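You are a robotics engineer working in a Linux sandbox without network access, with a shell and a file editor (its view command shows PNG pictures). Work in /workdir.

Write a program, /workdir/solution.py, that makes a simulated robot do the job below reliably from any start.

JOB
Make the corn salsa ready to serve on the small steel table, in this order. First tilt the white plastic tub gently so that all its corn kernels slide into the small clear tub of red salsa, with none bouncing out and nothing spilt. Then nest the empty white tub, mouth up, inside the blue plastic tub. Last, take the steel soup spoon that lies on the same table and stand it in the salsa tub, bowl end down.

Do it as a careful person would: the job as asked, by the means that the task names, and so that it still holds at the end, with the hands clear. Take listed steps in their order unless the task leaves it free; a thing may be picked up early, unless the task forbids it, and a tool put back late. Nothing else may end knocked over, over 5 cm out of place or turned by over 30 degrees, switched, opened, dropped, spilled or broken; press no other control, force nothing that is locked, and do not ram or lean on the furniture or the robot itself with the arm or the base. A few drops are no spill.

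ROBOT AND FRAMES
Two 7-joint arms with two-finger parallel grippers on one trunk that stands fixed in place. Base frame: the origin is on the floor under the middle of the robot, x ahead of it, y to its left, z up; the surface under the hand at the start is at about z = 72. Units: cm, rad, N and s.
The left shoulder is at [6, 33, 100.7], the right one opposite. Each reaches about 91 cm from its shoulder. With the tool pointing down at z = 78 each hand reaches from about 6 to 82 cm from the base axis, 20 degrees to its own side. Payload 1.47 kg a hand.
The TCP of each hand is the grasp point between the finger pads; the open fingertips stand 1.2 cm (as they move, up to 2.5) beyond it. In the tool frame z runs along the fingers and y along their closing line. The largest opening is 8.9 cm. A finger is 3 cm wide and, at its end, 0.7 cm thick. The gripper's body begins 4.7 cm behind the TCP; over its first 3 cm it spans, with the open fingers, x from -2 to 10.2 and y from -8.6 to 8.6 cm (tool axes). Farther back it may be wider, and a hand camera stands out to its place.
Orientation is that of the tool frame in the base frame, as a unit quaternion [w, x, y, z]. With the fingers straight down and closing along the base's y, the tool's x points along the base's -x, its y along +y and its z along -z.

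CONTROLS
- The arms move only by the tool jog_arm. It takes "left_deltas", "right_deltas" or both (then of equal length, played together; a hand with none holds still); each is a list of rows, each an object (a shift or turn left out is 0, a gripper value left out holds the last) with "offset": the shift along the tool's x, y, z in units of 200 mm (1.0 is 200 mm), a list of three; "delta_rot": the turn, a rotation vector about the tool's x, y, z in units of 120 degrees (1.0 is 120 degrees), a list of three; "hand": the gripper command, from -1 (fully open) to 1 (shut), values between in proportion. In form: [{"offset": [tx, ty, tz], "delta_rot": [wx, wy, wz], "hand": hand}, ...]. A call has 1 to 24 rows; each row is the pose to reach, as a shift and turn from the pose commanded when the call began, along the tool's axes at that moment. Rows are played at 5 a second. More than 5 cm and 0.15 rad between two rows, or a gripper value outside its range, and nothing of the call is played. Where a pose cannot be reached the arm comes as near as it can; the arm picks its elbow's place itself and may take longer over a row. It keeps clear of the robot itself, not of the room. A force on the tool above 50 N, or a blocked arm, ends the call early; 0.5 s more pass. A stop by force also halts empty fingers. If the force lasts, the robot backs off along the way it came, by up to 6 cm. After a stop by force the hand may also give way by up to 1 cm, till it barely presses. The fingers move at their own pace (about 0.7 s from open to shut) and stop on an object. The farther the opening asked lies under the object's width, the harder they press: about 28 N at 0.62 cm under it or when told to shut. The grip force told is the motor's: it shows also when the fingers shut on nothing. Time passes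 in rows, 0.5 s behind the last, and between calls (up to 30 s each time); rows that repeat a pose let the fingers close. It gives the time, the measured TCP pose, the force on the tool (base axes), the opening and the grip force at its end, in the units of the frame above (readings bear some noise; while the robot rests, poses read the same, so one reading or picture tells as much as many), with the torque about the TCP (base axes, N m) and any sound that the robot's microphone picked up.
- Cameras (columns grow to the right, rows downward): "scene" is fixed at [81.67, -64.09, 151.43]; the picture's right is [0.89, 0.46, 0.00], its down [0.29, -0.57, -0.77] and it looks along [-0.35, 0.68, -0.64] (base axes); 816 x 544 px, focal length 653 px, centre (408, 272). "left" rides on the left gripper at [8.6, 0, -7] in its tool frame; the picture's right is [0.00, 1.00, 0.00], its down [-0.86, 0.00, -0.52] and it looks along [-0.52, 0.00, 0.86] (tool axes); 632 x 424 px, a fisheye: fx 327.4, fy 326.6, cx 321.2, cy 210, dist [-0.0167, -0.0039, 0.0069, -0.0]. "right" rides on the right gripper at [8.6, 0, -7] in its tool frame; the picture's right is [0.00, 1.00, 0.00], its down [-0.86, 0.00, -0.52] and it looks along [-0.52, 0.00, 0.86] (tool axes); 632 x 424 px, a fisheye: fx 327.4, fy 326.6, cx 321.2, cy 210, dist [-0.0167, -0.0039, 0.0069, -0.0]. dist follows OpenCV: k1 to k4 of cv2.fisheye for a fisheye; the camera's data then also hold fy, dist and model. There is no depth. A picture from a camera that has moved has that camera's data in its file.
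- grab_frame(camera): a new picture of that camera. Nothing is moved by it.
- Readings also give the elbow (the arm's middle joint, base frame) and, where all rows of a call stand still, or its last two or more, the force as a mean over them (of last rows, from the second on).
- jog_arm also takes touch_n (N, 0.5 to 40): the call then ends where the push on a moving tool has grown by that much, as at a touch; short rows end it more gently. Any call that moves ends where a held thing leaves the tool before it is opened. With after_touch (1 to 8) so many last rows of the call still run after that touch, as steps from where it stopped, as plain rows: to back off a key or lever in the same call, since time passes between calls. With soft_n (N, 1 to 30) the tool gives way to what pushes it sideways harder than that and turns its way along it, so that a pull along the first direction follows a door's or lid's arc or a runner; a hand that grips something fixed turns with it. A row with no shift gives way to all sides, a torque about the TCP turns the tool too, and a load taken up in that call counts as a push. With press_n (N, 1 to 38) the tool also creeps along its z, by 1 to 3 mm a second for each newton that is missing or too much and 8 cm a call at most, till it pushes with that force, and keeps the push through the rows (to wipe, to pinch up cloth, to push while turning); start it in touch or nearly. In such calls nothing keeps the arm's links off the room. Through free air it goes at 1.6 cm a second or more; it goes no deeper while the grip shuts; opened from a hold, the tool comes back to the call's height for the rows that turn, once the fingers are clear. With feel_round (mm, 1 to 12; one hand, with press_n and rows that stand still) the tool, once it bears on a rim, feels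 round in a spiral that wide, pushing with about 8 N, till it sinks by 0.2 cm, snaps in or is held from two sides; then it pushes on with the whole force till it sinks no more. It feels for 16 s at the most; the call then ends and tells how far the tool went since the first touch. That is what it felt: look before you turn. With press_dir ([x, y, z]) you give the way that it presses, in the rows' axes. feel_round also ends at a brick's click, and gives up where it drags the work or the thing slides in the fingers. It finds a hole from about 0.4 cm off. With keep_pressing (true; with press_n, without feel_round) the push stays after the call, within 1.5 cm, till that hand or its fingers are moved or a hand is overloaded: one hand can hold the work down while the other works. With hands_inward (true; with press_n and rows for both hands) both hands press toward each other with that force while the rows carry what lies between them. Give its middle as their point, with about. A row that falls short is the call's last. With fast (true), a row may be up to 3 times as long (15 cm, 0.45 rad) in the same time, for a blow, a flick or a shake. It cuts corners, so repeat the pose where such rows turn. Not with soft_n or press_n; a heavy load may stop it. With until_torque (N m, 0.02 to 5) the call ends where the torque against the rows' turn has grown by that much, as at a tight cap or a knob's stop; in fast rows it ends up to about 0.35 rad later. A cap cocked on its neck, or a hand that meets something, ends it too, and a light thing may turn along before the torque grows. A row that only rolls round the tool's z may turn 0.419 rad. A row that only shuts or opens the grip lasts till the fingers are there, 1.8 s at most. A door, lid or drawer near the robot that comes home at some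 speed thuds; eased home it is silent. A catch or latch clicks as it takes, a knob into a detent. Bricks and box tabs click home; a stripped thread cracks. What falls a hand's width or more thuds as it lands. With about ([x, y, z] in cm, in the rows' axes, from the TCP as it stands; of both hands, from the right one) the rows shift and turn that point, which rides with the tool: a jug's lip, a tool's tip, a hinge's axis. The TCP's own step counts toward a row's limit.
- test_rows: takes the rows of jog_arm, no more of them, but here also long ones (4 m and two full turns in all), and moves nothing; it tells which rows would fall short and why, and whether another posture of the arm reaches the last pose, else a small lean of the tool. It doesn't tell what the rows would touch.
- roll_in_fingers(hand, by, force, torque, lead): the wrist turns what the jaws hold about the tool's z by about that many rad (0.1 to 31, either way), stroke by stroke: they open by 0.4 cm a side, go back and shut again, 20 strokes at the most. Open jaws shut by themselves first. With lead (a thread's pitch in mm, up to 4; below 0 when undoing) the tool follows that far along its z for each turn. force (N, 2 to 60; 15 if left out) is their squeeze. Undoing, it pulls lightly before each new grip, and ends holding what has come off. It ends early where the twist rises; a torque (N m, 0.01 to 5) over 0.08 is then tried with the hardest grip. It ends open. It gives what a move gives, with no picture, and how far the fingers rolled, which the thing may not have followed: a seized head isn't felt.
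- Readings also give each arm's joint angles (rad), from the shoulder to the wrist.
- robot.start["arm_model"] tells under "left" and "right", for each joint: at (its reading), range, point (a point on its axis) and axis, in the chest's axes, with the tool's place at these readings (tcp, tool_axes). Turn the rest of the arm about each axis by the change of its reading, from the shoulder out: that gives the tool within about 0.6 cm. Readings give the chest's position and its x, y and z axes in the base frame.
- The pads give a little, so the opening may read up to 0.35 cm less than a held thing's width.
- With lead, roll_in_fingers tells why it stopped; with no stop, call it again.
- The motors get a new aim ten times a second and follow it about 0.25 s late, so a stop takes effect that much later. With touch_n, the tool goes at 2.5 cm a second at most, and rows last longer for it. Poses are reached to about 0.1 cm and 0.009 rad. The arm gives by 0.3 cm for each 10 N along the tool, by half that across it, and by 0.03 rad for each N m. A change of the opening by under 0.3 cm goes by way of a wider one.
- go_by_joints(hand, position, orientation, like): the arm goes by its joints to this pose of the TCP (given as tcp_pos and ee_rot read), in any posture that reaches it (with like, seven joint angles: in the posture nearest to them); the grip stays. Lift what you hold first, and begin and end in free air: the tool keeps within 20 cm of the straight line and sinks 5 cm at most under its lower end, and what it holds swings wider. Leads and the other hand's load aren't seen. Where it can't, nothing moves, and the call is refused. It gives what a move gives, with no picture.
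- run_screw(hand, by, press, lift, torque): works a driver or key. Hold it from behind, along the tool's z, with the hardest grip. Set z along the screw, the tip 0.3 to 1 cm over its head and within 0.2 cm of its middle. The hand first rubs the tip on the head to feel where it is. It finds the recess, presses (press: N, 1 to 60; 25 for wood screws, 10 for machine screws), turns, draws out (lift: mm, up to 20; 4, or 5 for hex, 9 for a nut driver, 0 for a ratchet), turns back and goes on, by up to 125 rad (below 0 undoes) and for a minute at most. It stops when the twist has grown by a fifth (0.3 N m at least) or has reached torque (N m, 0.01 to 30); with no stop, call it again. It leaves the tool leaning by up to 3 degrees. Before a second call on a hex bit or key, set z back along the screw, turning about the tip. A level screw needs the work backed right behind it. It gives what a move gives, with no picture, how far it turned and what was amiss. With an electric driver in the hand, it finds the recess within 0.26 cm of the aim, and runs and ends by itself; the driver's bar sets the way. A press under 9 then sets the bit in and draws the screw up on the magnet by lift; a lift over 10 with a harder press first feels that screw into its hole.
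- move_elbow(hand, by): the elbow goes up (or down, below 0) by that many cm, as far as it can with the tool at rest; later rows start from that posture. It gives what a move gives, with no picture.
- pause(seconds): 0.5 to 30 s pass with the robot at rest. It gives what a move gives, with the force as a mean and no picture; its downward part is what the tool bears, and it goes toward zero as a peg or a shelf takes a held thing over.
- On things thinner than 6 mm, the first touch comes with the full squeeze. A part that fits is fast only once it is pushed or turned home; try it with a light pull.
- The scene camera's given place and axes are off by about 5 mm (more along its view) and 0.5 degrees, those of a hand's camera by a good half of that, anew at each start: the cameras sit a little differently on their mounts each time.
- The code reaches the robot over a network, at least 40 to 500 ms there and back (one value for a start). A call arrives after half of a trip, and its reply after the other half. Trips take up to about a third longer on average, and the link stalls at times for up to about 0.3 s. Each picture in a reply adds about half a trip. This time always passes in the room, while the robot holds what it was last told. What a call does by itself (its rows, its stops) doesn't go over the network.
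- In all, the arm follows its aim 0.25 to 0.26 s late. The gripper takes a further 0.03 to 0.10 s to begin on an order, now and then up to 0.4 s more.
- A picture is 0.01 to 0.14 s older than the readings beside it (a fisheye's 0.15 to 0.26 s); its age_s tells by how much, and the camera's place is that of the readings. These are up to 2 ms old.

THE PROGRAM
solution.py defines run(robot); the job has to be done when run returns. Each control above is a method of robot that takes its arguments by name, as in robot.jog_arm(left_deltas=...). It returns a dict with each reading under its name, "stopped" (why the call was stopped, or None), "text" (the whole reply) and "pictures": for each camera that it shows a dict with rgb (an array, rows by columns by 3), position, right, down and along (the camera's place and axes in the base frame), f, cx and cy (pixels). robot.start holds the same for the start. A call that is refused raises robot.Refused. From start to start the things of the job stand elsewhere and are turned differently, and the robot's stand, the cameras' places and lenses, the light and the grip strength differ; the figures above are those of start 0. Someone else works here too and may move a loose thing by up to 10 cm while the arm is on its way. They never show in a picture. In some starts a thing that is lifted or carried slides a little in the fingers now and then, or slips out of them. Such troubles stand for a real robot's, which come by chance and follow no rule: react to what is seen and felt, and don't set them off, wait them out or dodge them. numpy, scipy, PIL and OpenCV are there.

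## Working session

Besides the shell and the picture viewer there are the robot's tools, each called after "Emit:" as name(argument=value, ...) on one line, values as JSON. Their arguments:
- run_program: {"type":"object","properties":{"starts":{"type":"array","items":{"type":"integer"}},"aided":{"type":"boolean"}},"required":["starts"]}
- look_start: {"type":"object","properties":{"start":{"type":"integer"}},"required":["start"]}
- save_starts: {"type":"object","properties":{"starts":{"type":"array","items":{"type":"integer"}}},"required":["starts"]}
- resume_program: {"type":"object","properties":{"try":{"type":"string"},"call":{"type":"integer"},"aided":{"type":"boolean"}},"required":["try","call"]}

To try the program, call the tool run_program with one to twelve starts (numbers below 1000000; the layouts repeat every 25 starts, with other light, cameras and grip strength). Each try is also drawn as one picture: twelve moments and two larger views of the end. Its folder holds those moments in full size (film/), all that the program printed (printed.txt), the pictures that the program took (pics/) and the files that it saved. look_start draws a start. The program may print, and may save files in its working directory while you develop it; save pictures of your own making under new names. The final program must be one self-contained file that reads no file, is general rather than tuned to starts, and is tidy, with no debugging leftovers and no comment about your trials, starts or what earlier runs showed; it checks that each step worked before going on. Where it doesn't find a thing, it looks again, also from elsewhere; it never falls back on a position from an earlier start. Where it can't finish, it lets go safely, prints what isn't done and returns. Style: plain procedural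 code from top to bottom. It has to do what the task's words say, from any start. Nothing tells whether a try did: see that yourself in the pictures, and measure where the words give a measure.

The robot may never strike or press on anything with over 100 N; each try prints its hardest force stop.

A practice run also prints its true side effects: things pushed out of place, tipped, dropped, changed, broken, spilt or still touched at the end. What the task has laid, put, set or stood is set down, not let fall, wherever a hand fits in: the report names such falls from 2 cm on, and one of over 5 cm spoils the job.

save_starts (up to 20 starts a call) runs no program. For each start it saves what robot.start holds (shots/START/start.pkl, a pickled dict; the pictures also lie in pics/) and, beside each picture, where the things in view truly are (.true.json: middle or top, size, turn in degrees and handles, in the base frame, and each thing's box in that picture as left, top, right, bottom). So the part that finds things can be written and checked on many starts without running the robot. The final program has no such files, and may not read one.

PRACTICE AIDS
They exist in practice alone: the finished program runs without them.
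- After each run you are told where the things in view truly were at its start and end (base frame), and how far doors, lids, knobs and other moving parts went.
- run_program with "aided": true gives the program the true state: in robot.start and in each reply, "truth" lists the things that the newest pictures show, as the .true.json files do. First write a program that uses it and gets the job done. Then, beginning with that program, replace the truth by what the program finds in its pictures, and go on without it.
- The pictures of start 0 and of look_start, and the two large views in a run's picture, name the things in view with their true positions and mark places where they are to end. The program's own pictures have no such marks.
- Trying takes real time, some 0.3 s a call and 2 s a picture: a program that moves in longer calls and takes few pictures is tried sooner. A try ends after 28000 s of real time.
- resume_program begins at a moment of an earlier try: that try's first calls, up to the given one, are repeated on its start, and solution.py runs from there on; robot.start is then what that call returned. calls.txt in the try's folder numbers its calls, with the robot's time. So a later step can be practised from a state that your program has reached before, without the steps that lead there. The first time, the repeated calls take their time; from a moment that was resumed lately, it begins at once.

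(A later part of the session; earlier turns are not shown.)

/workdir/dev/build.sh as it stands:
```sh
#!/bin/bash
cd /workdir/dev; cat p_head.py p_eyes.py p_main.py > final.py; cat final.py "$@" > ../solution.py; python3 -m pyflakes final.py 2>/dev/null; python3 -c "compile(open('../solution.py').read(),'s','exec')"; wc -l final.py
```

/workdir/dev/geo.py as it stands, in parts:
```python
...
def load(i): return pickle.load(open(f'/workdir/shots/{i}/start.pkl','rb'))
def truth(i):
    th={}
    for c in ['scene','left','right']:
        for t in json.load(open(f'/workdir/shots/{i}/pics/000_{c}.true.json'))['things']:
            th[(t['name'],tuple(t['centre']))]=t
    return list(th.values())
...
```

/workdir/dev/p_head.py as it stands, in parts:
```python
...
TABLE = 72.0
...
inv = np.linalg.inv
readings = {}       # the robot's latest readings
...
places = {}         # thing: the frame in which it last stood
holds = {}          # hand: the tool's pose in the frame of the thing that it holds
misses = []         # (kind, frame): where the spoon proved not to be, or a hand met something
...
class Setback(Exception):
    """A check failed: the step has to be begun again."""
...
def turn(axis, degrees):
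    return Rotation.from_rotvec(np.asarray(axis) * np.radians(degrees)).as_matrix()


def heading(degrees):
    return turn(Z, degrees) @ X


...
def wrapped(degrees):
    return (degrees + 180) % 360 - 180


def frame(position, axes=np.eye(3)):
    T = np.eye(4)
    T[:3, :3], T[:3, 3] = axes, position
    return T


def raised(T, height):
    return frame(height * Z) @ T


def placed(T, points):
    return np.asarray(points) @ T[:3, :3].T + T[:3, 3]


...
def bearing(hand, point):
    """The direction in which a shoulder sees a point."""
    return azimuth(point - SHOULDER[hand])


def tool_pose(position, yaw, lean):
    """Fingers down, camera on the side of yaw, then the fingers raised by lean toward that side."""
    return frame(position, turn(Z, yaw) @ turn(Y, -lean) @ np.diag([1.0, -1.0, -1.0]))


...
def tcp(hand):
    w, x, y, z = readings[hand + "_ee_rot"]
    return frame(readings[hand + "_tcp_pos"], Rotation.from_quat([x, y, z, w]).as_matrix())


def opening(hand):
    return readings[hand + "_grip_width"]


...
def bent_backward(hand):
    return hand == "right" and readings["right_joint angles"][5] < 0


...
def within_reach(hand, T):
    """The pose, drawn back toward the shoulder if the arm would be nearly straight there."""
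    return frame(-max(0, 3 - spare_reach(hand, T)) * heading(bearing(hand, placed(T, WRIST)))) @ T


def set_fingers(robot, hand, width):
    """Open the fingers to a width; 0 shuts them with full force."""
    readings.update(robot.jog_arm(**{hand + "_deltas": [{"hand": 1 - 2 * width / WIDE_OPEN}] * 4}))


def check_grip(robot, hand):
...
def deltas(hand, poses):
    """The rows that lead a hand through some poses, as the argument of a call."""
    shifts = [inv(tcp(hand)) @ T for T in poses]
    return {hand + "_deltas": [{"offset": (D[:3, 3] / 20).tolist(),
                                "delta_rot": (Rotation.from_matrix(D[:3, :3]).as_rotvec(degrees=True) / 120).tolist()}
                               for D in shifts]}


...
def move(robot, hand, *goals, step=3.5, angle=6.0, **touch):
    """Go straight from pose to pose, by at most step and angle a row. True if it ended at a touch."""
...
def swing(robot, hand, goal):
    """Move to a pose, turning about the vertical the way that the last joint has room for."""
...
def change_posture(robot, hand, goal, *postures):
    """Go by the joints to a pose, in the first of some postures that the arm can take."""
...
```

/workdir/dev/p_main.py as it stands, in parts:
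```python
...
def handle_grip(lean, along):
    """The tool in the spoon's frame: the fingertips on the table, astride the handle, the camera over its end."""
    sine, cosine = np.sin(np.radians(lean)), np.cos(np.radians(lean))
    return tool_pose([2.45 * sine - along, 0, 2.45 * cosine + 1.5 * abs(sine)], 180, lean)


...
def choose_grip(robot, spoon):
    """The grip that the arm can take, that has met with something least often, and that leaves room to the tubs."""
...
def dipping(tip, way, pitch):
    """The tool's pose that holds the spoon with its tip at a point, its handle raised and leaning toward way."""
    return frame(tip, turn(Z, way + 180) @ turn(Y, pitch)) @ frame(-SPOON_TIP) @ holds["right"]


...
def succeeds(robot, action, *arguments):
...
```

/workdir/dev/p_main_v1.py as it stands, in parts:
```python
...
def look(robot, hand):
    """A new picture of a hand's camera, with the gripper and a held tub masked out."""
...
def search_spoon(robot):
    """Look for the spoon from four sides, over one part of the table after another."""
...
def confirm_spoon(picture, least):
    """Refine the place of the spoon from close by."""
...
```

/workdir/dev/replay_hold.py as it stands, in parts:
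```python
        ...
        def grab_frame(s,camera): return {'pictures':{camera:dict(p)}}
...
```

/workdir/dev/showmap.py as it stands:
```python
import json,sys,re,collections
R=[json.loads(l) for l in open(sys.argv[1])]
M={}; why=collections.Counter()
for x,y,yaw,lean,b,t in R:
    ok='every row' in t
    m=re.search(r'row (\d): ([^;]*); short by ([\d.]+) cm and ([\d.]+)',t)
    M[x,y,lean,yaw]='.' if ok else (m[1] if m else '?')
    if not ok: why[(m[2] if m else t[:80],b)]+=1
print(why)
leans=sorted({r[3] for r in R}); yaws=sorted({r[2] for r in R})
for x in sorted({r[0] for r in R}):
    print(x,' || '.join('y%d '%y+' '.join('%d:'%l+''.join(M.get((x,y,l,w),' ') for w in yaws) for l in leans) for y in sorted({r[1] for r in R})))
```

```bash
cd /workdir; python3 dev/digest.py runs/041_*; grep can_go runs/041_*/log.txt | grep -v "^.*PIC" | awk '{print $1,$3,$4}' | tr '\n' ';'; grep -c go_ runs/041_*/calls.txt
```

```text
041_start22 | white q0.50 e0.4 | blue q0.76 e0.1 | salsa q0.35 e0.6 | hold q0.34 lean 34..15 e0.4 | corn TFF | nested 0.3 [-0.7  -0.27  3.56] | spoon S0.24/0.13 0.45 0.50 0.48 S0.26/0.17 0.44 0.50 0.51 up0.49 | tilt 70
     84 jog right 185.0 [25.02, -28.24, 83.69] w 0.0 q [2.1, -0.4, -1.7, 2.5, 2.8, -0.9, 0.6] elb [16, -40, 128] F [0.0, -0.7, 0.0] take_spoon<stand_spoon stopped in row 11 (right hand): the held thing left the tool; the commanded pose
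    > stand_spoon: the spoon is not in the fingers
041_start41 | white q0.54 e0.5 | blue q0.78 e0.1 | salsa q0.45 e0.8 | hold q0.31 lean 35..34 e0.4 | corn TFF | nested 0.26 [0.32 0.2  3.05] | spoon S0.39/0.11 0.42 0.43 0.41 up0.52 | tilt 63
     REFUSED go_by_joints it found no way there; nothing moved
041_start44 | white q0.40 e0.2 | blue q0.79 e0.2 | salsa q0.52 e0.5 | hold q0.37 lean 35..27 e0.2 | corn TFF | nested 0.33 [ 0.08 -0.23  3.06] | spoon S0.25/0.19 0.43 0.48 0.36 up0.66 | tilt 65
     REFUSED go_by_joints it found no way there; nothing moved
041_start47 | white q0.54 e0.6 | blue q0.81 e0.2 | salsa q0.52 e0.5 | hold q0.38 lean 35..34 e0.3 | corn TFF | nested 0.35 [-0.45  0.03  3.5 ] | spoon S0.25/0.14 0.49 0.55 0.52 up0.40 | tilt 63
041_start48 | white q0.60 e0.4 | blue q0.79 e0.1 | salsa q0.52 e0.5 | hold q0.37 lean 34..34 e0.2 | corn TFF | nested 0.3 [-0.12  0.    3.02] | spoon S0.42/0.14 0.51 0.41 0.39 up0.66 | tilt 64
     REFUSED go_by_joints it found no way there; nothing moved
041_start49 | white q0.53 e0.1 | blue q0.79 e0.2 | salsa q0.57 e0.4 | hold q0.33 lean 35..28 e0.3 | corn TFF | nested 0.33 [-0.06  0.19  3.13] | spoon S0.36/0.14 0.40 0.40 0.27 up0.58 | tilt 66
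runs/041_start22/log.txt: 2 False;runs/041_start22/log.txt: 2 True;runs/041_start22/log.txt: 2 False;runs/041_start22/log.txt: 2 True;runs/041_start22/log.txt: 4 True;runs/041_start41/log.txt: 2 True;runs/041_start41/log.txt: 2 True;runs/041_start41/log.txt: 4 True;runs/041_start44/log.txt: 2 True;runs/041_start44/log.txt: 2 True;runs/041_start44/log.txt: 4 True;runs/041_start47/log.txt: 2 False;runs/041_start47/log.txt: 2 True;runs/041_start47/log.txt: 4 True;runs/041_start48/log.txt: 2 True;runs/041_start48/log.txt: 2 True;runs/041_start48/log.txt: 4 True;runs/041_start49/log.txt: 2 True;runs/041_start49/log.txt: 2 True;runs/041_start49/log.txt: 4 True;runs/041_start22/calls.txt:5
runs/041_start41/calls.txt:3
runs/041_start44/calls.txt:3
runs/041_start47/calls.txt:3
runs/041_start48/calls.txt:3
runs/041_start49/calls.txt:2
```

```bash
cd /workdir; for s in 41 44; do grep -v '^PIC' runs/041_start$s/log.txt | grep -B7 -A8 REFUSED | grep -v -E "likeness|match" | cut -c1-170; echo; done;  grep -v '^PIC' runs/041_start22/log.txt | grep -B1 " go_ right" | cut -c1-170
```

```text
80 jog right 181.6 [44.08, -30.52, 74.73] w 2.87 q [2.5, -0.6, -2.2, 2.3, 2.2, -0.5, 0.6] elb [23, -41, 124] F [-0.1, -0.4, 0.4] take_spoon<stand_spoon stopped in row 11 
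81 jog right 183.2 [44.08, -30.52, 74.75] w 1.04 q [2.5, -0.6, -2.2, 2.3, 2.2, -0.5, 0.6] elb [23, -41, 124] F [0.5, -0.9, 0.4] take_spoon<stand_spoon 
82 jog right 186.0 [44.11, -30.67, 83.75] w 1.04 q [2.2, -0.5, -1.9, 2.2, 2.5, -0.7, 0.3] elb [19, -42, 126] F [-0.2, 0.6, -0.5] take_spoon<stand_spoon 
83 jog right 188.2 [44.12, -30.43, 96.84] w 1.04 q [1.9, -0.4, -1.6, 2.0, 2.7, -1.1, 0.1] elb [15, -42, 128] F [-0.6, -0.6, -0.2] take_spoon<stand_spoon 
84 jog right 191.8 [43.98, -30.54, 96.61] w 1.04 q [2.4, -0.4, -2.1, 1.8, 2.8, -1.2, 1.4] elb [18, -39, 128] F [0.0, -0.9, 0.1] take_spoon<stand_spoon 
  can_go 4 True
86 jog right 196.0 [47.98, -30.01, 107.99] w 1.04 q [1.4, -0.7, -0.8, 2.3, 2.0, -0.9, 1.1] elb [7, -49, 126] F [-0.6, -0.7, -0.4] bend_wrist<stand_spoon 
REFUSED go_by_joints it found no way there; nothing moved
88 jog right 201.5 [56.97, -8.65, 100.27] w 1.04 q [2.6, -0.8, -1.8, 1.4, 2.7, -0.9, 2.6] elb [27, -40, 121] F [-0.5, 0.7, -0.3] stand_spoon 
89 jog right 202.3 [56.88, -8.65, 100.17] w 1.04 q [2.6, -0.8, -1.8, 1.5, 2.7, -0.8, 2.6] elb [27, -40, 120] F [-0.1, 0.3, -0.4] stand_spoon 
91 jog right 203.9 [58.46, -5.49, 95.67] w 1.04 q [2.7, -0.9, -1.9, 1.4, 2.6, -0.8, 2.7] elb [29, -38, 118] F [-0.4, 0.1, 0.6] stand_spoon 
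93 jog right 206.2 [60.33, -0.22, 96.96] w 1.04 q [2.5, -1.1, -1.7, 1.6, 2.6, -0.3, 2.5] elb [30, -44, 114] F [0.0, 0.5, 0.5] stand_spoon 
94 jog right 210.6 [60.57, -0.26, 87.9] w 1.04 q [2.5, -1.2, -1.8, 1.7, 2.5, -0.2, 2.4] elb [32, -45, 109] F [0.5, 0.3, -0.5] stand_spoon 
95 jog right 214.6 [60.45, -0.28, 85.01] w 1.04 q [2.5, -1.3, -1.8, 1.7, 2.5, -0.2, 2.4] elb [33, -45, 107] F [0.0, 0.5, 0.2] stand_spoon stopped in row 17 (right hand): 

80 jog right 187.5 [28.32, -19.78, 74.73] w 2.88 q [0.9, 0.2, -0.1, 2.6, 2.7, -0.3, 1.7] elb [13, -25, 128] F [0.1, -0.4, 0.8] take_spoon<stand_spoon stopped in row 12 (r
81 jog right 189.3 [28.44, -19.85, 74.76] w 1.05 q [0.9, 0.2, -0.1, 2.6, 2.7, -0.3, 1.7] elb [13, -25, 128] F [0.0, 0.1, 0.7] take_spoon<stand_spoon 
82 jog right 192.2 [28.35, -19.77, 83.64] w 1.05 q [0.8, -0.0, -0.0, 2.5, 2.9, -0.6, 1.4] elb [8, -30, 130] F [0.3, -0.4, -0.7] take_spoon<stand_spoon 
83 jog right 194.5 [28.51, -19.88, 96.94] w 1.05 q [0.8, -0.3, -0.0, 2.3, 2.9, -1.0, 1.2] elb [4, -35, 130] F [0.6, 0.7, -0.8] take_spoon<stand_spoon 
84 jog right 197.4 [34.11, -19.79, 96.72] w 1.05 q [2.2, -0.6, -1.3, 2.1, 2.5, -1.3, 1.8] elb [19, -43, 126] F [-0.5, -0.1, -0.1] take_spoon<stand_spoon 
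  can_go 4 True
86 jog right 200.7 [47.9, -30.08, 107.9] w 1.05 q [1.7, -0.9, -0.8, 2.3, 1.8, -1.2, 1.2] elb [13, -53, 122] F [-0.4, 0.3, -0.9] bend_wrist<stand_spoon 
REFUSED go_by_joints it found no way there; nothing moved
88 jog right 206.4 [49.74, -9.33, 100.3] w 1.05 q [2.3, -0.7, -1.5, 1.8, 2.7, -0.8, 2.7] elb [23, -44, 123] F [0.2, -0.5, -0.8] stand_spoon 
89 jog right 207.3 [49.81, -9.5, 100.32] w 1.05 q [2.3, -0.7, -1.6, 1.8, 2.7, -0.8, 2.7] elb [23, -44, 123] F [0.3, 1.0, -1.2] stand_spoon 
91 jog right 209.1 [51.1, -6.07, 95.67] w 1.05 q [2.5, -0.8, -1.7, 1.8, 2.6, -0.7, 2.7] elb [26, -42, 122] F [-0.4, 0.1, -0.2] stand_spoon 
93 jog right 211.6 [52.79, -0.52, 96.62] w 1.05 q [2.3, -1.0, -1.6, 1.9, 2.6, -0.2, 2.6] elb [27, -48, 116] F [0.5, 1.0, -0.8] stand_spoon 
94 jog right 215.9 [52.84, -0.36, 87.73] w 1.05 q [2.4, -1.1, -1.8, 2.0, 2.5, -0.1, 2.5] elb [29, -48, 112] F [-0.2, -0.9, -0.4] stand_spoon 
95 jog right 219.4 [52.75, -0.43, 85.36] w 1.05 q [2.4, -1.2, -1.8, 2.0, 2.5, -0.1, 2.5] elb [30, -48, 111] F [0.1, 0.3, 0.0] stand_spoon stopped in row 14 (right hand): 

3 jog right 10.1 [46.05, -25.95, 100.04] w 8.89 q [0.1, -0.5, 0.1, 2.5, -0.1, 0.7, 0.2] elb [-3, -34, 129] F [-0.2, -0.5, 0.8] swing<ready_hand<get_ready 
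4 go_ right 10.9 [45.97, -26.0, 99.98] w 8.89 q [0.2, -0.5, 0.0, 2.5, -0.1, 0.7, 0.3] elb [-3, -35, 129] F [0.0, -0.1, -0.2] change_posture<ready_hand<get_ready 
--
72 jog right 163.1 [47.99, -30.17, 107.89] w 2.87 q [0.2, -0.7, -0.1, 2.7, -0.2, 0.4, 0.1] elb [-9, -36, 126] F [-0.9, -0.2, 0.5] bend_wrist<take_spoon<stand_spoon 
73 go_ right 166.9 [48.0, -30.0, 107.99] w 2.87 q [0.9, -0.4, -0.5, 2.2, 2.5, -0.7, 0.6] elb [2, -41, 129] F [0.7, 1.1, 0.2] change_posture<bend_wrist<take_spoon<stand_sp
--
88 jog right 194.3 [48.17, -29.8, 107.72] w 2.89 q [1.2, -0.6, -0.7, 2.2, 2.2, -0.8, 0.9] elb [5, -45, 128] F [0.2, 0.2, -0.2] bend_wrist<take_spoon<stand_spoon 
89 go_ right 196.9 [47.94, -30.05, 107.98] w 2.89 q [-0.3, -0.8, 0.3, 2.7, 0.5, 0.4, -0.4] elb [-9, -27, 125] F [0.4, 0.6, -0.7] change_posture<bend_wrist<take_spoon<stan
--
101 jog right 219.7 [47.97, -30.01, 108.12] w 2.88 q [-0.2, -0.7, 0.3, 2.7, 0.5, 0.4, -0.3] elb [-9, -28, 126] F [-0.7, 0.0, -0.5] bend_wrist<take_spoon<stand_spoon 
102 go_ right 222.7 [47.97, -30.02, 107.94] w 2.88 q [0.8, -0.4, -0.5, 2.2, 2.5, -0.7, 0.6] elb [3, -41, 129] F [0.2, -0.7, -0.9] change_posture<bend_wrist<take_spoon<sta
```

```bash
cd /workdir/dev; cat > t_map.py <<'EOF'

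def run(robot):
    readings.update(robot.start); out=open('map.txt','w'); print(readings['right_joint angles'],file=out)
    for lean,along in ((-10,3.3),(15,4.2)):
      holds['right']=handle_grip(lean,along)
      for x in (48,56,63,70,77):
        row=[]
        for y in (-20,-8,2,10,18):
            salsa=np.array([x,y,82.2]); s=''
            for off in (-25,-5,15,35,55):
                way = bearing("right", salsa) + off; ahead=heading(way)
                goals=[tool_pose(salsa - back * ahead + height * Z, way, 40) for back, height in ((8.5, 18), (5, 13.5))]
                goals+=[dipping(salsa+2*Z,way,76),dipping(salsa-9.5*Z,way,76),tool_pose(salsa - 10 * ahead + 18 * Z, way, 45)]
                t=robot.test_rows(**deltas('right',goals))['text']
                s+='.' if 'every' in t else t.split('(row ')[1][0]
            row.append('y%d %s'%(y,s))
        print(lean,x,*row,sep='  ',file=out,flush=True)
EOF
./build.sh t_map.py
```

```text
842 final.py
```

Emit:
resume_program(try="runs/041_start41", call=84, aided=true)

```text
start 41: the program ran to its end; ended at 215 s after 250 calls; force stops 0; side effects: spoon is still touched; picture: runs/042_start41/film.png
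truly, at the start (base frame, cm): plastic tub middle [84.0, 27.0, 76.5], turned -1.0 degrees; salsa tub middle [59.9, -1.5, 77.1], turned -106.0 degrees; plastic tub middle [77.8, 4.0, 76.5], turned 75.0 degrees; soup spoon middle [47.6, -29.3, 72.9], turned 21.0 degrees; tostada middle [34.4, -7.1, 76.5], turned 30.0 degrees; tostada middle [34.8, -7.0, 75.8], turned -20.0 degrees; tostada middle [34.3, -6.6, 75.1], turned -70.0 degrees; sealed chilli powder jar middle [26.0, 8.0, 81.5], turned 90.0 degrees; tostada middle [34.8, -7.0, 74.4], turned -120.0 degrees; tostada middle [34.2, -7.1, 73.7], turned -170.0 degrees; tostada middle [34.9, -6.8, 73.0], turned 140.0 degrees; tostada middle [34.1, -6.9, 72.3], turned 90.0 degrees; sealed napkin pack middle [42.0, 10.5, 77.0], turned 102.0 degrees
truly, at the end (base frame, cm): plastic tub middle [77.7, 4.0, 79.7], turned -18.0 degrees; salsa tub middle [59.9, -1.5, 77.1], turned -106.0 degrees; plastic tub middle [77.7, 4.0, 76.5], turned 75.0 degrees; soup spoon middle [45.9, -33.4, 94.2], turned -56.0 degrees; foil ball middle [51.0, 25.0, 74.3], turned 120.0 degrees; tostada middle [34.4, -7.1, 76.5], turned 30.0 degrees; tostada middle [34.8, -7.0, 75.8], turned -20.0 degrees; tostada middle [34.8, -7.0, 74.4], turned -120.0 degrees; tostada middle [34.3, -6.6, 75.1], turned -70.0 degrees; tostada middle [34.2, -7.1, 73.7], turned -170.0 degrees; tortilla middle [66.3, -20.7, 72.2]; tostada middle [34.9, -6.8, 73.0], turned 140.0 degrees; tostada middle [34.1, -6.9, 72.3], turned 90.0 degrees; sealed napkin pack middle [42.0, 10.5, 77.0], turned 102.0 degrees; sealed chilli powder jar middle [26.0, 8.0, 81.5], turned 90.0 degrees
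truly, parts that move: bucket handle turns from 93 (shut) to -93 (open) degrees: 93 at the start, 93 to 93 on the way, 93 at the end
```

Emit:
resume_program(try="runs/041_start44", call=84, aided=true)

```text
start 44: the program ran to its end; ended at 243 s after 250 calls; force stops 0; side effects: spoon is still touched; picture: runs/043_start44/film.png
truly, at the start (base frame, cm): plastic tub middle [67.2, 22.8, 76.5], turned 177.0 degrees; salsa tub middle [52.5, -1.6, 77.1], turned 90.0 degrees; plastic tub middle [66.5, 6.3, 76.5], turned 6.0 degrees; soup spoon middle [32.0, -21.3, 72.9], turned -25.0 degrees; tostada middle [34.4, -2.1, 76.5], turned 30.0 degrees; tostada middle [34.8, -2.1, 75.8], turned -20.0 degrees; tostada middle [34.3, -1.6, 75.1], turned -70.0 degrees; tostada middle [34.8, -2.0, 74.4], turned -120.0 degrees; sealed chilli powder jar middle [26.0, 13.0, 81.5], turned 90.0 degrees; tostada middle [34.2, -2.1, 73.7], turned -170.0 degrees; tostada middle [34.9, -1.8, 73.0], turned 140.0 degrees; tostada middle [34.1, -1.9, 72.3], turned 90.0 degrees; sealed napkin pack middle [42.0, 15.5, 77.0], turned 102.0 degrees
truly, at the end (base frame, cm): plastic tub middle [66.4, 6.0, 79.5], turned 156.0 degrees; salsa tub middle [52.5, -1.6, 77.1], turned 90.0 degrees; plastic tub middle [66.4, 6.0, 76.5], turned 7.0 degrees; soup spoon middle [36.9, -21.8, 94.0], turned -35.0 degrees; tostada middle [34.4, -2.1, 76.5], turned 30.0 degrees; tostada middle [34.8, -2.1, 75.8], turned -20.0 degrees; tostada middle [34.3, -1.6, 75.1], turned -70.0 degrees; tostada middle [34.8, -2.0, 74.4], turned -120.0 degrees; tostada middle [34.2, -2.1, 73.7], turned -170.0 degrees; tostada middle [34.9, -1.8, 73.0], turned 140.0 degrees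; tostada middle [34.1, -1.9, 72.3], turned 90.0 degrees; foil ball middle [51.0, 29.9, 74.3], turned 120.0 degrees; sealed napkin pack middle [42.0, 15.5, 77.0], turned 102.0 degrees; sealed chilli powder jar middle [26.0, 13.0, 81.5], turned 90.0 degrees; tortilla middle [66.3, -15.7, 72.2]
truly, parts that move: bucket handle turns from 93 (shut) to -93 (open) degrees: 93 at the start, 93 to 93 on the way, 93 at the end
```

```bash
cd /workdir; cat runs/042_*/map.txt runs/043_*/map.txt; python3 -c "
import pickle; s=pickle.load(open('shots/0/start.pkl','rb')); print([j['range'] for j in (s['arm_model']['right']['joints'] if isinstance(s['arm_model']['right'],dict) and 'joints' in s['arm_model']['right'] else [])] or s['arm_model']['right'])"
```

```text
[2.351, -0.353, -2.059, 1.803, 2.806, -1.183, 1.37]
-10  48  y-20 11...  y-8 11...  y2 11...  y10 11...  y18 11121
-10  56  y-20 11...  y-8 11...  y2 11...  y10 112.1  y18 11111
-10  63  y-20 11...  y-8 11...  y2 11..1  y10 11111  y18 11111
-10  70  y-20 11..1  y-8 11..1  y2 11211  y10 11111  y18 11111
-10  77  y-20 11.21  y-8 11211  y2 11111  y10 11111  y18 11111
15  48  y-20 11...  y-8 11...  y2 11...  y10 11...  y18 11121
15  56  y-20 11...  y-8 11...  y2 11...  y10 112.1  y18 11111
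15  63  y-20 11...  y-8 11...  y2 11..1  y10 11111  y18 11111
15  70  y-20 11..1  y-8 11..1  y2 11211  y10 11111  y18 11111
15  77  y-20 11.21  y-8 11211  y2 11111  y10 11111  y18 11111
[2.194, -0.613, -1.293, 2.124, 2.52, -1.271, 1.775]
-10  48  y-20 11...  y-8 11...  y2 11...  y10 11...  y18 11121
-10  56  y-20 11...  y-8 11...  y2 11...  y10 112.1  y18 11111
-10  63  y-20 11...  y-8 11...  y2 11..1  y10 11111  y18 11111
-10  70  y-20 11..1  y-8 11..1  y2 11211  y10 11111  y18 11111
-10  77  y-20 11..1  y-8 11211  y2 11111  y10 11111  y18 11111
15  48  y-20 11...  y-8 11...  y2 11...  y10 11...  y18 11121
15  56  y-20 11...  y-8 11...  y2 11...  y10 112.1  y18 11111
15  63  y-20 11...  y-8 11...  y2 11..1  y10 11111  y18 11111
15  70  y-20 11..1  y-8 11..1  y2 11211  y10 11111  y18 11111
15  77  y-20 11..1  y-8 11211  y2 11111  y10 11111  y18 11111
{'at': [0.8039, -0.22794, -0.15429, 1.63118, -0.03613, 1.73538, -2.49442], 'range': [[-3.05433, 3.05433], [-2.02458, 2.05949], [-3.05433, 3.05433], [-0.05236, 3.15905], [-3.05433, 3.05433], [-1.65806, 3.10669], [-3.05433, 3.05433]], 'point': [[6.0, -33.0, 0.0], [6.0, -33.0, 0.0], [1.41, -37.77, 28.54], [5.49, -34.69, 29.71], [31.59, -15.29, 42.97], [31.59, -15.29, 42.97], [37.66, -10.71, 33.27]], 'axis': [[0.0, 0.0, 1.0], [-0.7201, 0.6939, 0.0], [-0.1568, -0.1627, 0.9741], [-0.6076, 0.7935, 0.0347], [0.7867, 0.5952, 0.164], [-0.6032, 0.7976, -0.0009], [0.0007, -0.0006, -1.0]], 'slides': [False, False, False, False, False, False, False], 'tcp': [37.67, -10.72, 18.29], 'tool_axes': [[-1.0, -0.0004, -0.0007], [-0.0004, 1.0, -0.0006], [0.0007, -0.0006, -1.0]]}
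```

```bash
cd /workdir/dev; cat > t_map.py <<'EOF'

def run(robot):
    readings.update(robot.start); holds['right']=handle_grip(-10,3.3); places['spoon']=np.eye(4)
    def st(t): print(t,readings['clock'],readings['right_tcp_pos'],np.round(readings['right_joint angles'],1),opening('right'),np.round(readings['right_elbow']))
    for pos,yaw,lean in (([50,-24,100],50,45),([50,-24,104],45,60),([50,-24,100],60,20),([48,-22,100],45,70)):
        pose=tool_pose(pos,yaw,lean)
        if not succeeds(robot,move,'right',pose): continue
        st('at')
        change_posture(robot,'right',pose,[0.2, -0.3, -0.1, 2.3, 0, 1, 0])
        st('after'); print(readings['text'][-200:])
        if not bent_backward('right'): break
    r=robot.grab_frame(camera='right')
EOF
./build.sh t_map.py
```

```text
842 final.py
```

Emit:
resume_program(try="runs/041_start41", call=84, aided=true)

```text
start 41: the program ran to its end; ended at 203 s after 9 calls; force stops 0; side effects: spoon is still touched; picture: runs/044_start41/film.png
truly, at the start (base frame, cm): plastic tub middle [84.0, 27.0, 76.5], turned -1.0 degrees; salsa tub middle [59.9, -1.5, 77.1], turned -106.0 degrees; plastic tub middle [77.8, 4.0, 76.5], turned 75.0 degrees; soup spoon middle [47.6, -29.3, 72.9], turned 21.0 degrees; tostada middle [34.4, -7.1, 76.5], turned 30.0 degrees; tostada middle [34.8, -7.0, 75.8], turned -20.0 degrees; tostada middle [34.3, -6.6, 75.1], turned -70.0 degrees; sealed chilli powder jar middle [26.0, 8.0, 81.5], turned 90.0 degrees; tostada middle [34.8, -7.0, 74.4], turned -120.0 degrees; tostada middle [34.2, -7.1, 73.7], turned -170.0 degrees; tostada middle [34.9, -6.8, 73.0], turned 140.0 degrees; tostada middle [34.1, -6.9, 72.3], turned 90.0 degrees; sealed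 napkin pack middle [42.0, 10.5, 77.0], turned 102.0 degrees
truly, at the end (base frame, cm): plastic tub middle [77.7, 4.0, 79.7], turned -18.0 degrees; salsa tub middle [59.9, -1.5, 77.1], turned -106.0 degrees; plastic tub middle [77.7, 4.0, 76.5], turned 75.0 degrees; soup spoon middle [48.8, -21.2, 96.0], turned -140.0 degrees; tostada middle [34.4, -7.1, 76.5], turned 30.0 degrees; foil ball middle [51.0, 25.0, 74.3], turned 120.0 degrees; tostada middle [34.8, -7.0, 75.8], turned -20.0 degrees; tostada middle [34.3, -6.6, 75.1], turned -70.0 degrees; tostada middle [34.8, -7.0, 74.4], turned -120.0 degrees; tostada middle [34.2, -7.1, 73.7], turned -170.0 degrees; tortilla middle [66.3, -20.7, 72.2]; tostada middle [34.9, -6.8, 73.0], turned 140.0 degrees; tostada middle [34.1, -6.9, 72.3], turned 90.0 degrees; sealed napkin pack middle [42.0, 10.5, 77.0], turned 102.0 degrees; sealed chilli powder jar middle [26.0, 8.0, 81.5], turned 90.0 degrees
at 195.8 [50.03, -24.05, 100.04] [ 1.7 -0.7 -1.4  2.   2.8 -0.6  2.6] 1.0 [ 13. -50. 124.]
after 195.8 [50.03, -24.05, 100.04] [ 1.7 -0.7 -1.4  2.   2.8 -0.6  2.6] 1.0 [ 13. -50. 124.]
ight_elbow: [12.57, -50.47, 123.68]
right joints allow a turn about the tool's z of: [0.698, -6.283]
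chest position: [0.01, 0.0, 100.71]
chest axes: [[1.0, 0.0, 0.0], [0.0, 1.0, 0.0], [0.0, 0.0, 1.0]]
at 197.5 [50.15, -23.94, 104.06] [ 1.4 -0.8 -1.2  2.2  2.9 -0.4  2.6] 1.0 [  8. -54. 122.]
after 197.5 [50.15, -23.94, 104.06] [ 1.4 -0.8 -1.2  2.2  2.9 -0.4  2.6] 1.0 [  8. -54. 122.]
right_elbow: [8.13, -53.59, 122.16]
right joints allow a turn about the tool's z of: [0.524, -6.283]
chest position: [0.01, 0.0, 100.71]
chest axes: [[1.0, 0.0, 0.0], [0.0, 1.0, 0.0], [0.0, 0.0, 1.0]]
at 200.2 [49.87, -23.97, 99.89] [ 2.2 -0.6 -1.7  1.7  2.7 -1.1  2.6] 1.0 [ 20. -43. 125.]
after 200.2 [49.87, -23.97, 99.89] [ 2.2 -0.6 -1.7  1.7  2.7 -1.1  2.6] 1.0 [ 20. -43. 125.]
right_elbow: [20.37, -43.41, 124.7]
right joints allow a turn about the tool's z of: [0.698, -6.283]
chest position: [0.01, 0.0, 100.71]
chest axes: [[1.0, 0.0, 0.0], [0.0, 1.0, 0.0], [0.0, 0.0, 1.0]]
at 203.1 [48.03, -22.04, 100.04] [ 1.4 -1.  -1.2  2.5  2.8 -0.1  2.5] 1.0 [  6. -57. 118.]
after 203.1 [48.03, -22.04, 100.04] [ 1.4 -1.  -1.2  2.5  2.8 -0.1  2.5] 1.0 [  6. -57. 118.]
right_elbow: [5.78, -57.12, 117.99]
right joints allow a turn about the tool's z of: [0.873, -6.283]
chest position: [0.01, 0.0, 100.71]
chest axes: [[1.0, 0.0, 0.0], [0.0, 1.0, 0.0], [0.0, 0.0, 1.0]]
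```

```bash
cd /workdir/dev; cat > t_map.py <<'EOF'

import json
def run(robot):
    readings.update(robot.start); out=open('map.txt','w'); rng=np.random.default_rng(0)
    def st(t): print(t,readings['clock'],readings['right_tcp_pos'],np.round(readings['right_joint angles'],1),opening('right'),np.round(readings['right_elbow']))
    st('start')
    move(robot,'right',tool_pose([60,-32,106],4,45)); st('at')
    change_posture(robot,'right',tool_pose([60,-32,106],184,-45),[-1.2,0.5,1.3,1.9,2.5,-0.7,0.6]); st('after')
    for backward in (True,):
        for x in (22,25,28,32,40,50,60):
          for y in (-35,-27,-19):
            for yaw in range(0,360,20):
              spoon=frame([x,y,72],turn(Z,yaw))
              if placed(spoon,[[-8.85,0,0],[8.85,0,0]])[:,0].min()<17: continue
              if bool(spoon[:3, 0] @ heading(bearing("right", placed(spoon,-3.6*X))) > 0)!=backward: continue
              salsa=np.array([rng.uniform(45,74),rng.uniform(-20,17),82.2])
              for lean,along in ((-10,3.3),(15,4.2)):
                holds['right']=handle_grip(lean,along); g=spoon@holds['right']
                goals=[raised(g,22),g,raised(g,22)]; above=goals[0]
                c=above[:3, 3] + max(0, 34 - above[0, 3]) * X
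                goals.append(tool_pose(c, bearing("right", c) + 120, 0) if backward else above)
                way = bearing("right", salsa) + 35; ahead=heading(way)
                goals+=[within_reach('right',tool_pose(salsa - back * ahead + height * Z, way, 40)) for back, height in ((8.5, 18), (5, 13.5))]
                goals+=[dipping(salsa+2*Z,way,76),dipping(salsa-9.5*Z,way,76),within_reach('right',tool_pose(salsa - 10 * ahead + 18 * Z, way, 45))]
                del holds['right']
                try: t=robot.test_rows(**deltas('right',goals))['text']
                except robot.Refused as e: t='REF '+str(e)
                print(json.dumps([x,y,yaw,lean,backward,t+str(salsa.round())]),file=out,flush=True)
    change_posture(robot,'right',tool_pose([60,-32,106],4,45),[0.2, -0.3, -0.1, 2.3, 0, 1, 0]); st('back')
EOF
./build.sh t_map.py
```

```text
842 final.py
```

Emit:
resume_program(try="runs/031_start22", call=73, aided=true)

```text
start 22: the program ran to its end; ended at 194 s after 303 calls; force stops 0; side effects: none; picture: runs/045_start22/film.png
truly, at the start (base frame, cm): plastic tub middle [72.4, 27.1, 76.5], turned 123.0 degrees; salsa tub middle [52.9, -8.7, 77.1], turned -2.0 degrees; plastic tub middle [65.6, 6.5, 76.5], turned 161.0 degrees; soup spoon middle [28.3, -27.7, 72.9], turned 10.0 degrees; sealed chilli powder jar middle [26.0, 8.0, 81.5], turned 90.0 degrees; sealed napkin pack middle [42.0, 10.5, 77.0], turned 102.0 degrees; tostada middle [34.4, -7.1, 76.5], turned 30.0 degrees; tostada middle [34.8, -7.0, 75.8], turned -20.0 degrees; tostada middle [34.3, -6.6, 75.1], turned -70.0 degrees; tostada middle [34.8, -7.0, 74.4], turned -120.0 degrees; tostada middle [34.2, -7.1, 73.7], turned -170.0 degrees
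truly, at the end (base frame, cm): plastic tub middle [65.4, 6.6, 79.7], turned 96.0 degrees; salsa tub middle [52.9, -8.7, 77.1], turned -2.0 degrees; plastic tub middle [65.4, 6.6, 76.5], turned 157.0 degrees; soup spoon middle [28.3, -27.7, 72.9], turned 10.0 degrees; foil ball middle [51.0, 25.0, 74.3], turned 120.0 degrees; tortilla middle [66.3, -20.7, 72.2]; sealed napkin pack middle [42.0, 10.5, 77.0], turned 102.0 degrees; green bucket middle [92.0, -24.0, 83.5], turned 140.0 degrees; sealed chilli powder jar middle [26.0, 8.0, 81.5], turned 90.0 degrees; bucket handle middle [99.3, -15.2, 92.4], turned to 93.0 degrees (shut 93.0, open -93.0)
truly, parts that move: bucket handle turns from 93 (shut) to -93 (open) degrees: 93 at the start, 93 to 93 on the way, 93 at the end
start 165.4 [47.96, -30.24, 107.85] [ 0.2 -0.7 -0.1  2.7 -0.2  0.4  0.1] 2.89 [ -9. -36. 126.]
at 167.2 [59.97, -31.98, 106.03] [ 0.3 -0.2 -0.3  2.4 -0.1  0.2 -0. ] 2.89 [  4. -35. 130.]
after 170.8 [60.07, -31.87, 106.02] [-1.3  0.3  1.6  1.8  2.4 -0.6  0.5] 2.89 [ 14. -40. 129.]
back 194.2 [59.93, -31.99, 106.02] [-0.5 -0.3  0.6  2.4  0.6  0.3 -0.5] 2.89 [  4. -29. 130.]
```

```bash
cd /workdir; python3 dev/showmap.py runs/045_start22/map.txt; grep -v "every row" runs/045_start22/map.txt | grep -v "(row [12]:" | cut -c1-330 | sed 's/right hand would fall short: //; s/(1 is at the shoulder)//; s/another posture of the arm reaches the last pose/AP/' | awk 'NR%2==0' | head -24
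```

```text
Counter({("the arm would meet the robot's body", True): 41, ('the arm is stretched', True): 25, ('joint 6 at its end (1 is at the shoulder)', True): 24, ('joint 3 at its end (1 is at the shoulder)', True): 5, ('joint 5, 6 at its end (1 is at the shoulder)', True): 4, ('joint 4 at its end (1 is at the shoulder)', True): 1})
22 y-35 -10:   1   .1   15:   1   21   || y-27 -10:   11       15:   11       || y-19 -10:   11..     15:   ....    
25 y-35 -10:  11   ..3  15:  11   ..7  || y-27 -10:  112   ..  15:  11.   ..  || y-19 -10:  11..   .  15:  2...   . 
28 y-35 -10:112.   ...2 15:11..   ...2 || y-27 -10:.114.   .7. 15:221..   .8. || y-19 -10:...7.7   .7 15:...8.7   .7
32 y-35 -10:11.7   .... 15:37.7   .... || y-27 -10:..2..   7.. 15:.....   9.. || y-19 -10:......   .. 15:......   ..
40 y-35 -10:.....  .... 15:.....  .... || y-27 -10:.....   .77 15:.....   .78 || y-19 -10:7.....  ..7 15:7.....  ..8
50 y-35 -10:.7...  .... 15:.8...  .... || y-27 -10:..7..   ... 15:..7..   ... || y-19 -10:......  ... 15:......  ...
60 y-35 -10:..7..  .... 15:11113  1111 || y-27 -10:..7.7   .7. 15:11111   111 || y-19 -10:.7...1  4.. 15:111111  111
[25, -35, 320, 15, true, "row 7, 8, 9 (row 7: the arm is stretched; short by 9.7 cm and 0.524 rad; AP)[74. 16. 82.]"]
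[28, -27, 320, -10, true, "row 7, 8 (row 7: the arm is stretched; short by 2.6 cm and 0.087 rad; AP)[63. 17. 82.]"]
[28, -19, 60, -10, true, "row 7, 8 (row 7: the arm is stretched; short by 3.3 cm and 0.105 rad; AP)[66. 14. 82.]"]
[28, -19, 100, -10, true, "row 7, 8, 9 (row 7: the arm is stretched; short by 12.4 cm and 0.367 rad; AP)[72. 16. 82.]"]
[28, -19, 340, -10, true, "row 7, 8, 9 (row 7: the arm is stretched; short by 13.7 cm and 0.367 rad; AP)[73. 15. 82.]"]
[32, -35, 0, 15, true, "row 3 (row 3: the arm would meet the robot's body; short by 6.3 cm and 0.0 rad; AP)[49. 16. 82.]"]
[32, -35, 60, -10, true, "row 7, 8, 9 (row 7: the arm is stretched; short by 6.8 cm and 0.227 rad; AP)[68. 14. 82.]"]
[32, -27, 300, -10, true, "row 7 (row 7: the arm is stretched; short by 1.2 cm and 0.035 rad; AP)[73.  1. 82.]"]
[40, -27, 320, -10, true, "row 7, 8, 9 (row 7: the arm is stretched; short by 5.8 cm and 0.209 rad; AP)[71. 10. 82.]"]
[40, -27, 340, -10, true, "row 7, 8 (row 7: the arm is stretched; short by 3.0 cm and 0.105 rad; AP)[64. 15. 82.]"]
[40, -19, 0, -10, true, "row 7, 8 (row 7: the arm is stretched; short by 5.8 cm and 0.209 rad; AP)[72.  8. 82.]"]
[40, -19, 340, -10, true, "row 7, 8 (row 7: the arm is stretched; short by 2.3 cm and 0.07 rad; AP)[73.  1. 82.]"]
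[50, -35, 20, -10, true, "row 7, 8 (row 7: the arm is stretched; short by 3.0 cm and 0.105 rad; AP)[73.  2. 82.]"]
[50, -27, 40, -10, true, "row 7, 8 (row 7: the arm is stretched; short by 5.6 cm and 0.209 rad; AP)[71.  8. 82.]"]
[60, -35, 40, -10, true, "row 7, 8, 9 (row 7: the arm is stretched; short by 9.1 cm and 0.314 rad; AP)[74.  9. 82.]"]
[60, -27, 40, -10, true, "row 7 (row 7: the arm is stretched; short by 1.6 cm and 0.052 rad; AP)[67. 12. 82.]"]
[60, -27, 320, -10, true, "row 7, 8, 9 (row 7: the arm is stretched; short by 13.8 cm and 0.367 rad; AP)[73. 16. 82.]"]
[60, -19, 300, -10, true, "row 4 (row 4: joint 6 at its end ; short by 0.2 cm and 0.175 rad; AP)[57.  2. 82.]"]
```

```bash
cd /workdir/dev; python3 - <<'EOF'
import geo,numpy as np,re,glob
S=[]
for i in range(15):
    S+=[t['centre'][:2] for t in geo.truth(i) if t['name']=='salsa tub']
S+=[[56.4,7.3],[59.9,-1.5],[58.1,-2],[64.6,-3.1],[52.5,-1.6],[54.9,-7.4],[54,-6.6],[52.9,-8.7],[52.7,-5],[56.5,-13.4]]
S=np.array(S); s=S@[1,.9]; print(len(S),S.min(0),S.max(0),np.sort(s).round(),s.mean(),s.std())
EOF
cat > t_map.py <<'EOF'

import json
def run(robot):
    readings.update(robot.start); out=open('map.txt','w'); rng=np.random.default_rng(0)
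    for x in (28,34,42,50,58):
      for y in (-33,-22):
        for yaw in range(-100,121,20):
          spoon=frame([x,y,72],turn(Z,yaw)); b=bearing("right", placed(spoon,-3.6*X))
          if abs(wrapped(yaw-b))>90: continue
          for lean,along in ((-10,3.3),(15,4.2)):
            g=spoon@handle_grip(lean,along); rel=wrapped(yaw+180-b); top=raised(g,22)
            goals=[tool_pose(top[:3,3],b+rel/2,0),top,g]
            t=robot.test_rows(**deltas('right',goals))['text']
            print(json.dumps([x,y,yaw,lean,False,t]),file=out,flush=True)
EOF
./build.sh t_map.py
```

```text
25 [ 52.5 -23.1] [69.6  7.3] [32. 34. 39. 40. 44. 44. 45. 45. 47. 47. 48. 48. 48. 48. 49. 49. 51. 56.
 56. 57. 58. 59. 62. 63. 68.] 49.5392 8.539428046420907
842 final.py
```

Emit:
resume_program(try="runs/031_start22", call=73, aided=true)

```text
start 22: the program ran to its end; ended at 177 s after 174 calls; force stops 0; side effects: none; picture: runs/046_start22/film.png
truly, at the start (base frame, cm): plastic tub middle [72.4, 27.1, 76.5], turned 123.0 degrees; salsa tub middle [52.9, -8.7, 77.1], turned -2.0 degrees; plastic tub middle [65.6, 6.5, 76.5], turned 161.0 degrees; soup spoon middle [28.3, -27.7, 72.9], turned 10.0 degrees; sealed chilli powder jar middle [26.0, 8.0, 81.5], turned 90.0 degrees; sealed napkin pack middle [42.0, 10.5, 77.0], turned 102.0 degrees; tostada middle [34.4, -7.1, 76.5], turned 30.0 degrees; tostada middle [34.8, -7.0, 75.8], turned -20.0 degrees; tostada middle [34.3, -6.6, 75.1], turned -70.0 degrees; tostada middle [34.8, -7.0, 74.4], turned -120.0 degrees; tostada middle [34.2, -7.1, 73.7], turned -170.0 degrees
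truly, at the end (base frame, cm): plastic tub middle [65.4, 6.6, 79.7], turned 96.0 degrees; salsa tub middle [52.9, -8.7, 77.1], turned -2.0 degrees; plastic tub middle [65.4, 6.6, 76.5], turned 157.0 degrees; soup spoon middle [28.3, -27.7, 72.9], turned 10.0 degrees; foil ball middle [51.0, 25.0, 74.3], turned 120.0 degrees; sealed napkin pack middle [42.0, 10.5, 77.0], turned 102.0 degrees; tortilla middle [66.3, -20.7, 72.2]; tostada middle [34.4, -7.1, 76.5], turned 30.0 degrees; tostada middle [34.8, -7.0, 75.8], turned -20.0 degrees; tostada middle [34.3, -6.6, 75.1], turned -70.0 degrees; tostada middle [34.8, -7.0, 74.4], turned -120.0 degrees; tostada middle [34.2, -7.1, 73.7], turned -170.0 degrees; sealed chilli powder jar middle [26.0, 8.0, 81.5], turned 90.0 degrees; tostada middle [34.9, -6.8, 73.0], turned 140.0 degrees; tostada middle [34.1, -6.9, 72.3], turned 90.0 degrees
```

```bash
cd /workdir; python3 dev/showmap.py runs/046_start22/map.txt; grep -v "every row" runs/046_start22/map.txt | cut -c1-330 | sed 's/right hand would fall short: //; s/(1 is at the shoulder)//; s/another posture of the arm reaches the last pose/AP/' | awk 'NR%6==0' | head -14
```

```text
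Counter({("the arm would meet the robot's body", False): 4, ('joint 2, 4 at its end (1 is at the shoulder)', False): 3, ('joint 4, 7 at its end (1 is at the shoulder)', False): 1})
28 y-33 -10:..33233..  15:.........  || y-22 -10:  ...333.. 15:  ........
34 y-33 -10:.........  15:.........  || y-22 -10: ......... 15: .........
42 y-33 -10:.........  15:.........  || y-22 -10: ......... 15: .........
50 y-33 -10:.........  15:.........  || y-22 -10: ........  15: ........ 
58 y-33 -10:.........  15:.........  || y-22 -10: ........  15: ........ 
[28, -22, 20, -10, false, "row 3 (row 3: the arm would meet the robot's body; short by 12.0 cm and 0.0 rad; AP)"]
```

```bash
cd /workdir/dev; grep -n -i "backward\|bend" p_main_v1.py *.md 2>/dev/null | head; cat > t_fwd.py <<'EOF'

def take_spoon(robot):
    search_spoon(robot)
    spoon = places["spoon"]
    move(robot, "right", raised(tcp("right"), 8))
    set_fingers(robot, "right", 2.9)
    swing(robot, "right", raised(spoon @ handle_grip(0, 3.6), 22))
    grip = choose_grip(robot, spoon)
    move(robot, "right", raised(spoon @ grip, 14))
    for least, height, step in ((0.2, 8, 0.5), (0.2, 2.5, 0.5), (0.17, -1, 0.25)):
        confirm_spoon(look(robot, "right"), least)
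        if move(robot, "right", raised(places["spoon"] @ grip, height), step=step, touch_n=3):
            break
    if tcp("right")[2, 3] > TABLE + grip[2, 3] + 0.4:
        misses.append(("grip", spoon @ grip))
        raise Setback("the hand met something above the spoon")
    set_fingers(robot, "right", 0)
    holds["right"] = inv(places["spoon"]) @ tcp("right")
    check_grip(robot, "right")
    above = raised(tcp("right"), 22)
    move(robot, "right", raised(tcp("right"), 9), step=1)
    move(robot, "right", above, step=2.5)
    spot = above[:3, 3] + max(0, 34 - above[0, 3]) * X
    swing(robot, "right", tool_pose(spot, bearing("right", spot) + 35, 0))
EOF
./build.sh t_fwd.py p_log.py
```

```text
p_main_v1.py:270:def bend_wrist(robot, backward):
p_main_v1.py:271:    """Bend the right wrist forward, or backward for grips that have the camera on the robot's side."""
p_main_v1.py:275:    if (readings["right_joint angles"][5] < 0) != backward:
p_main_v1.py:276:        move(robot, "right", poses[not backward])
p_main_v1.py:277:        change_posture(robot, "right", poses[backward], *postures[backward])
p_main_v1.py:300:    bend_wrist(robot, backward=False)
p_main_v1.py:305:    backward = bool(spoon[:3, 0] @ heading(bearing("right", (spoon @ grip)[:3, 3])) > 0)
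p_main_v1.py:308:    bend_wrist(robot, backward)
p_main_v1.py:327:    if backward:
842 final.py
```

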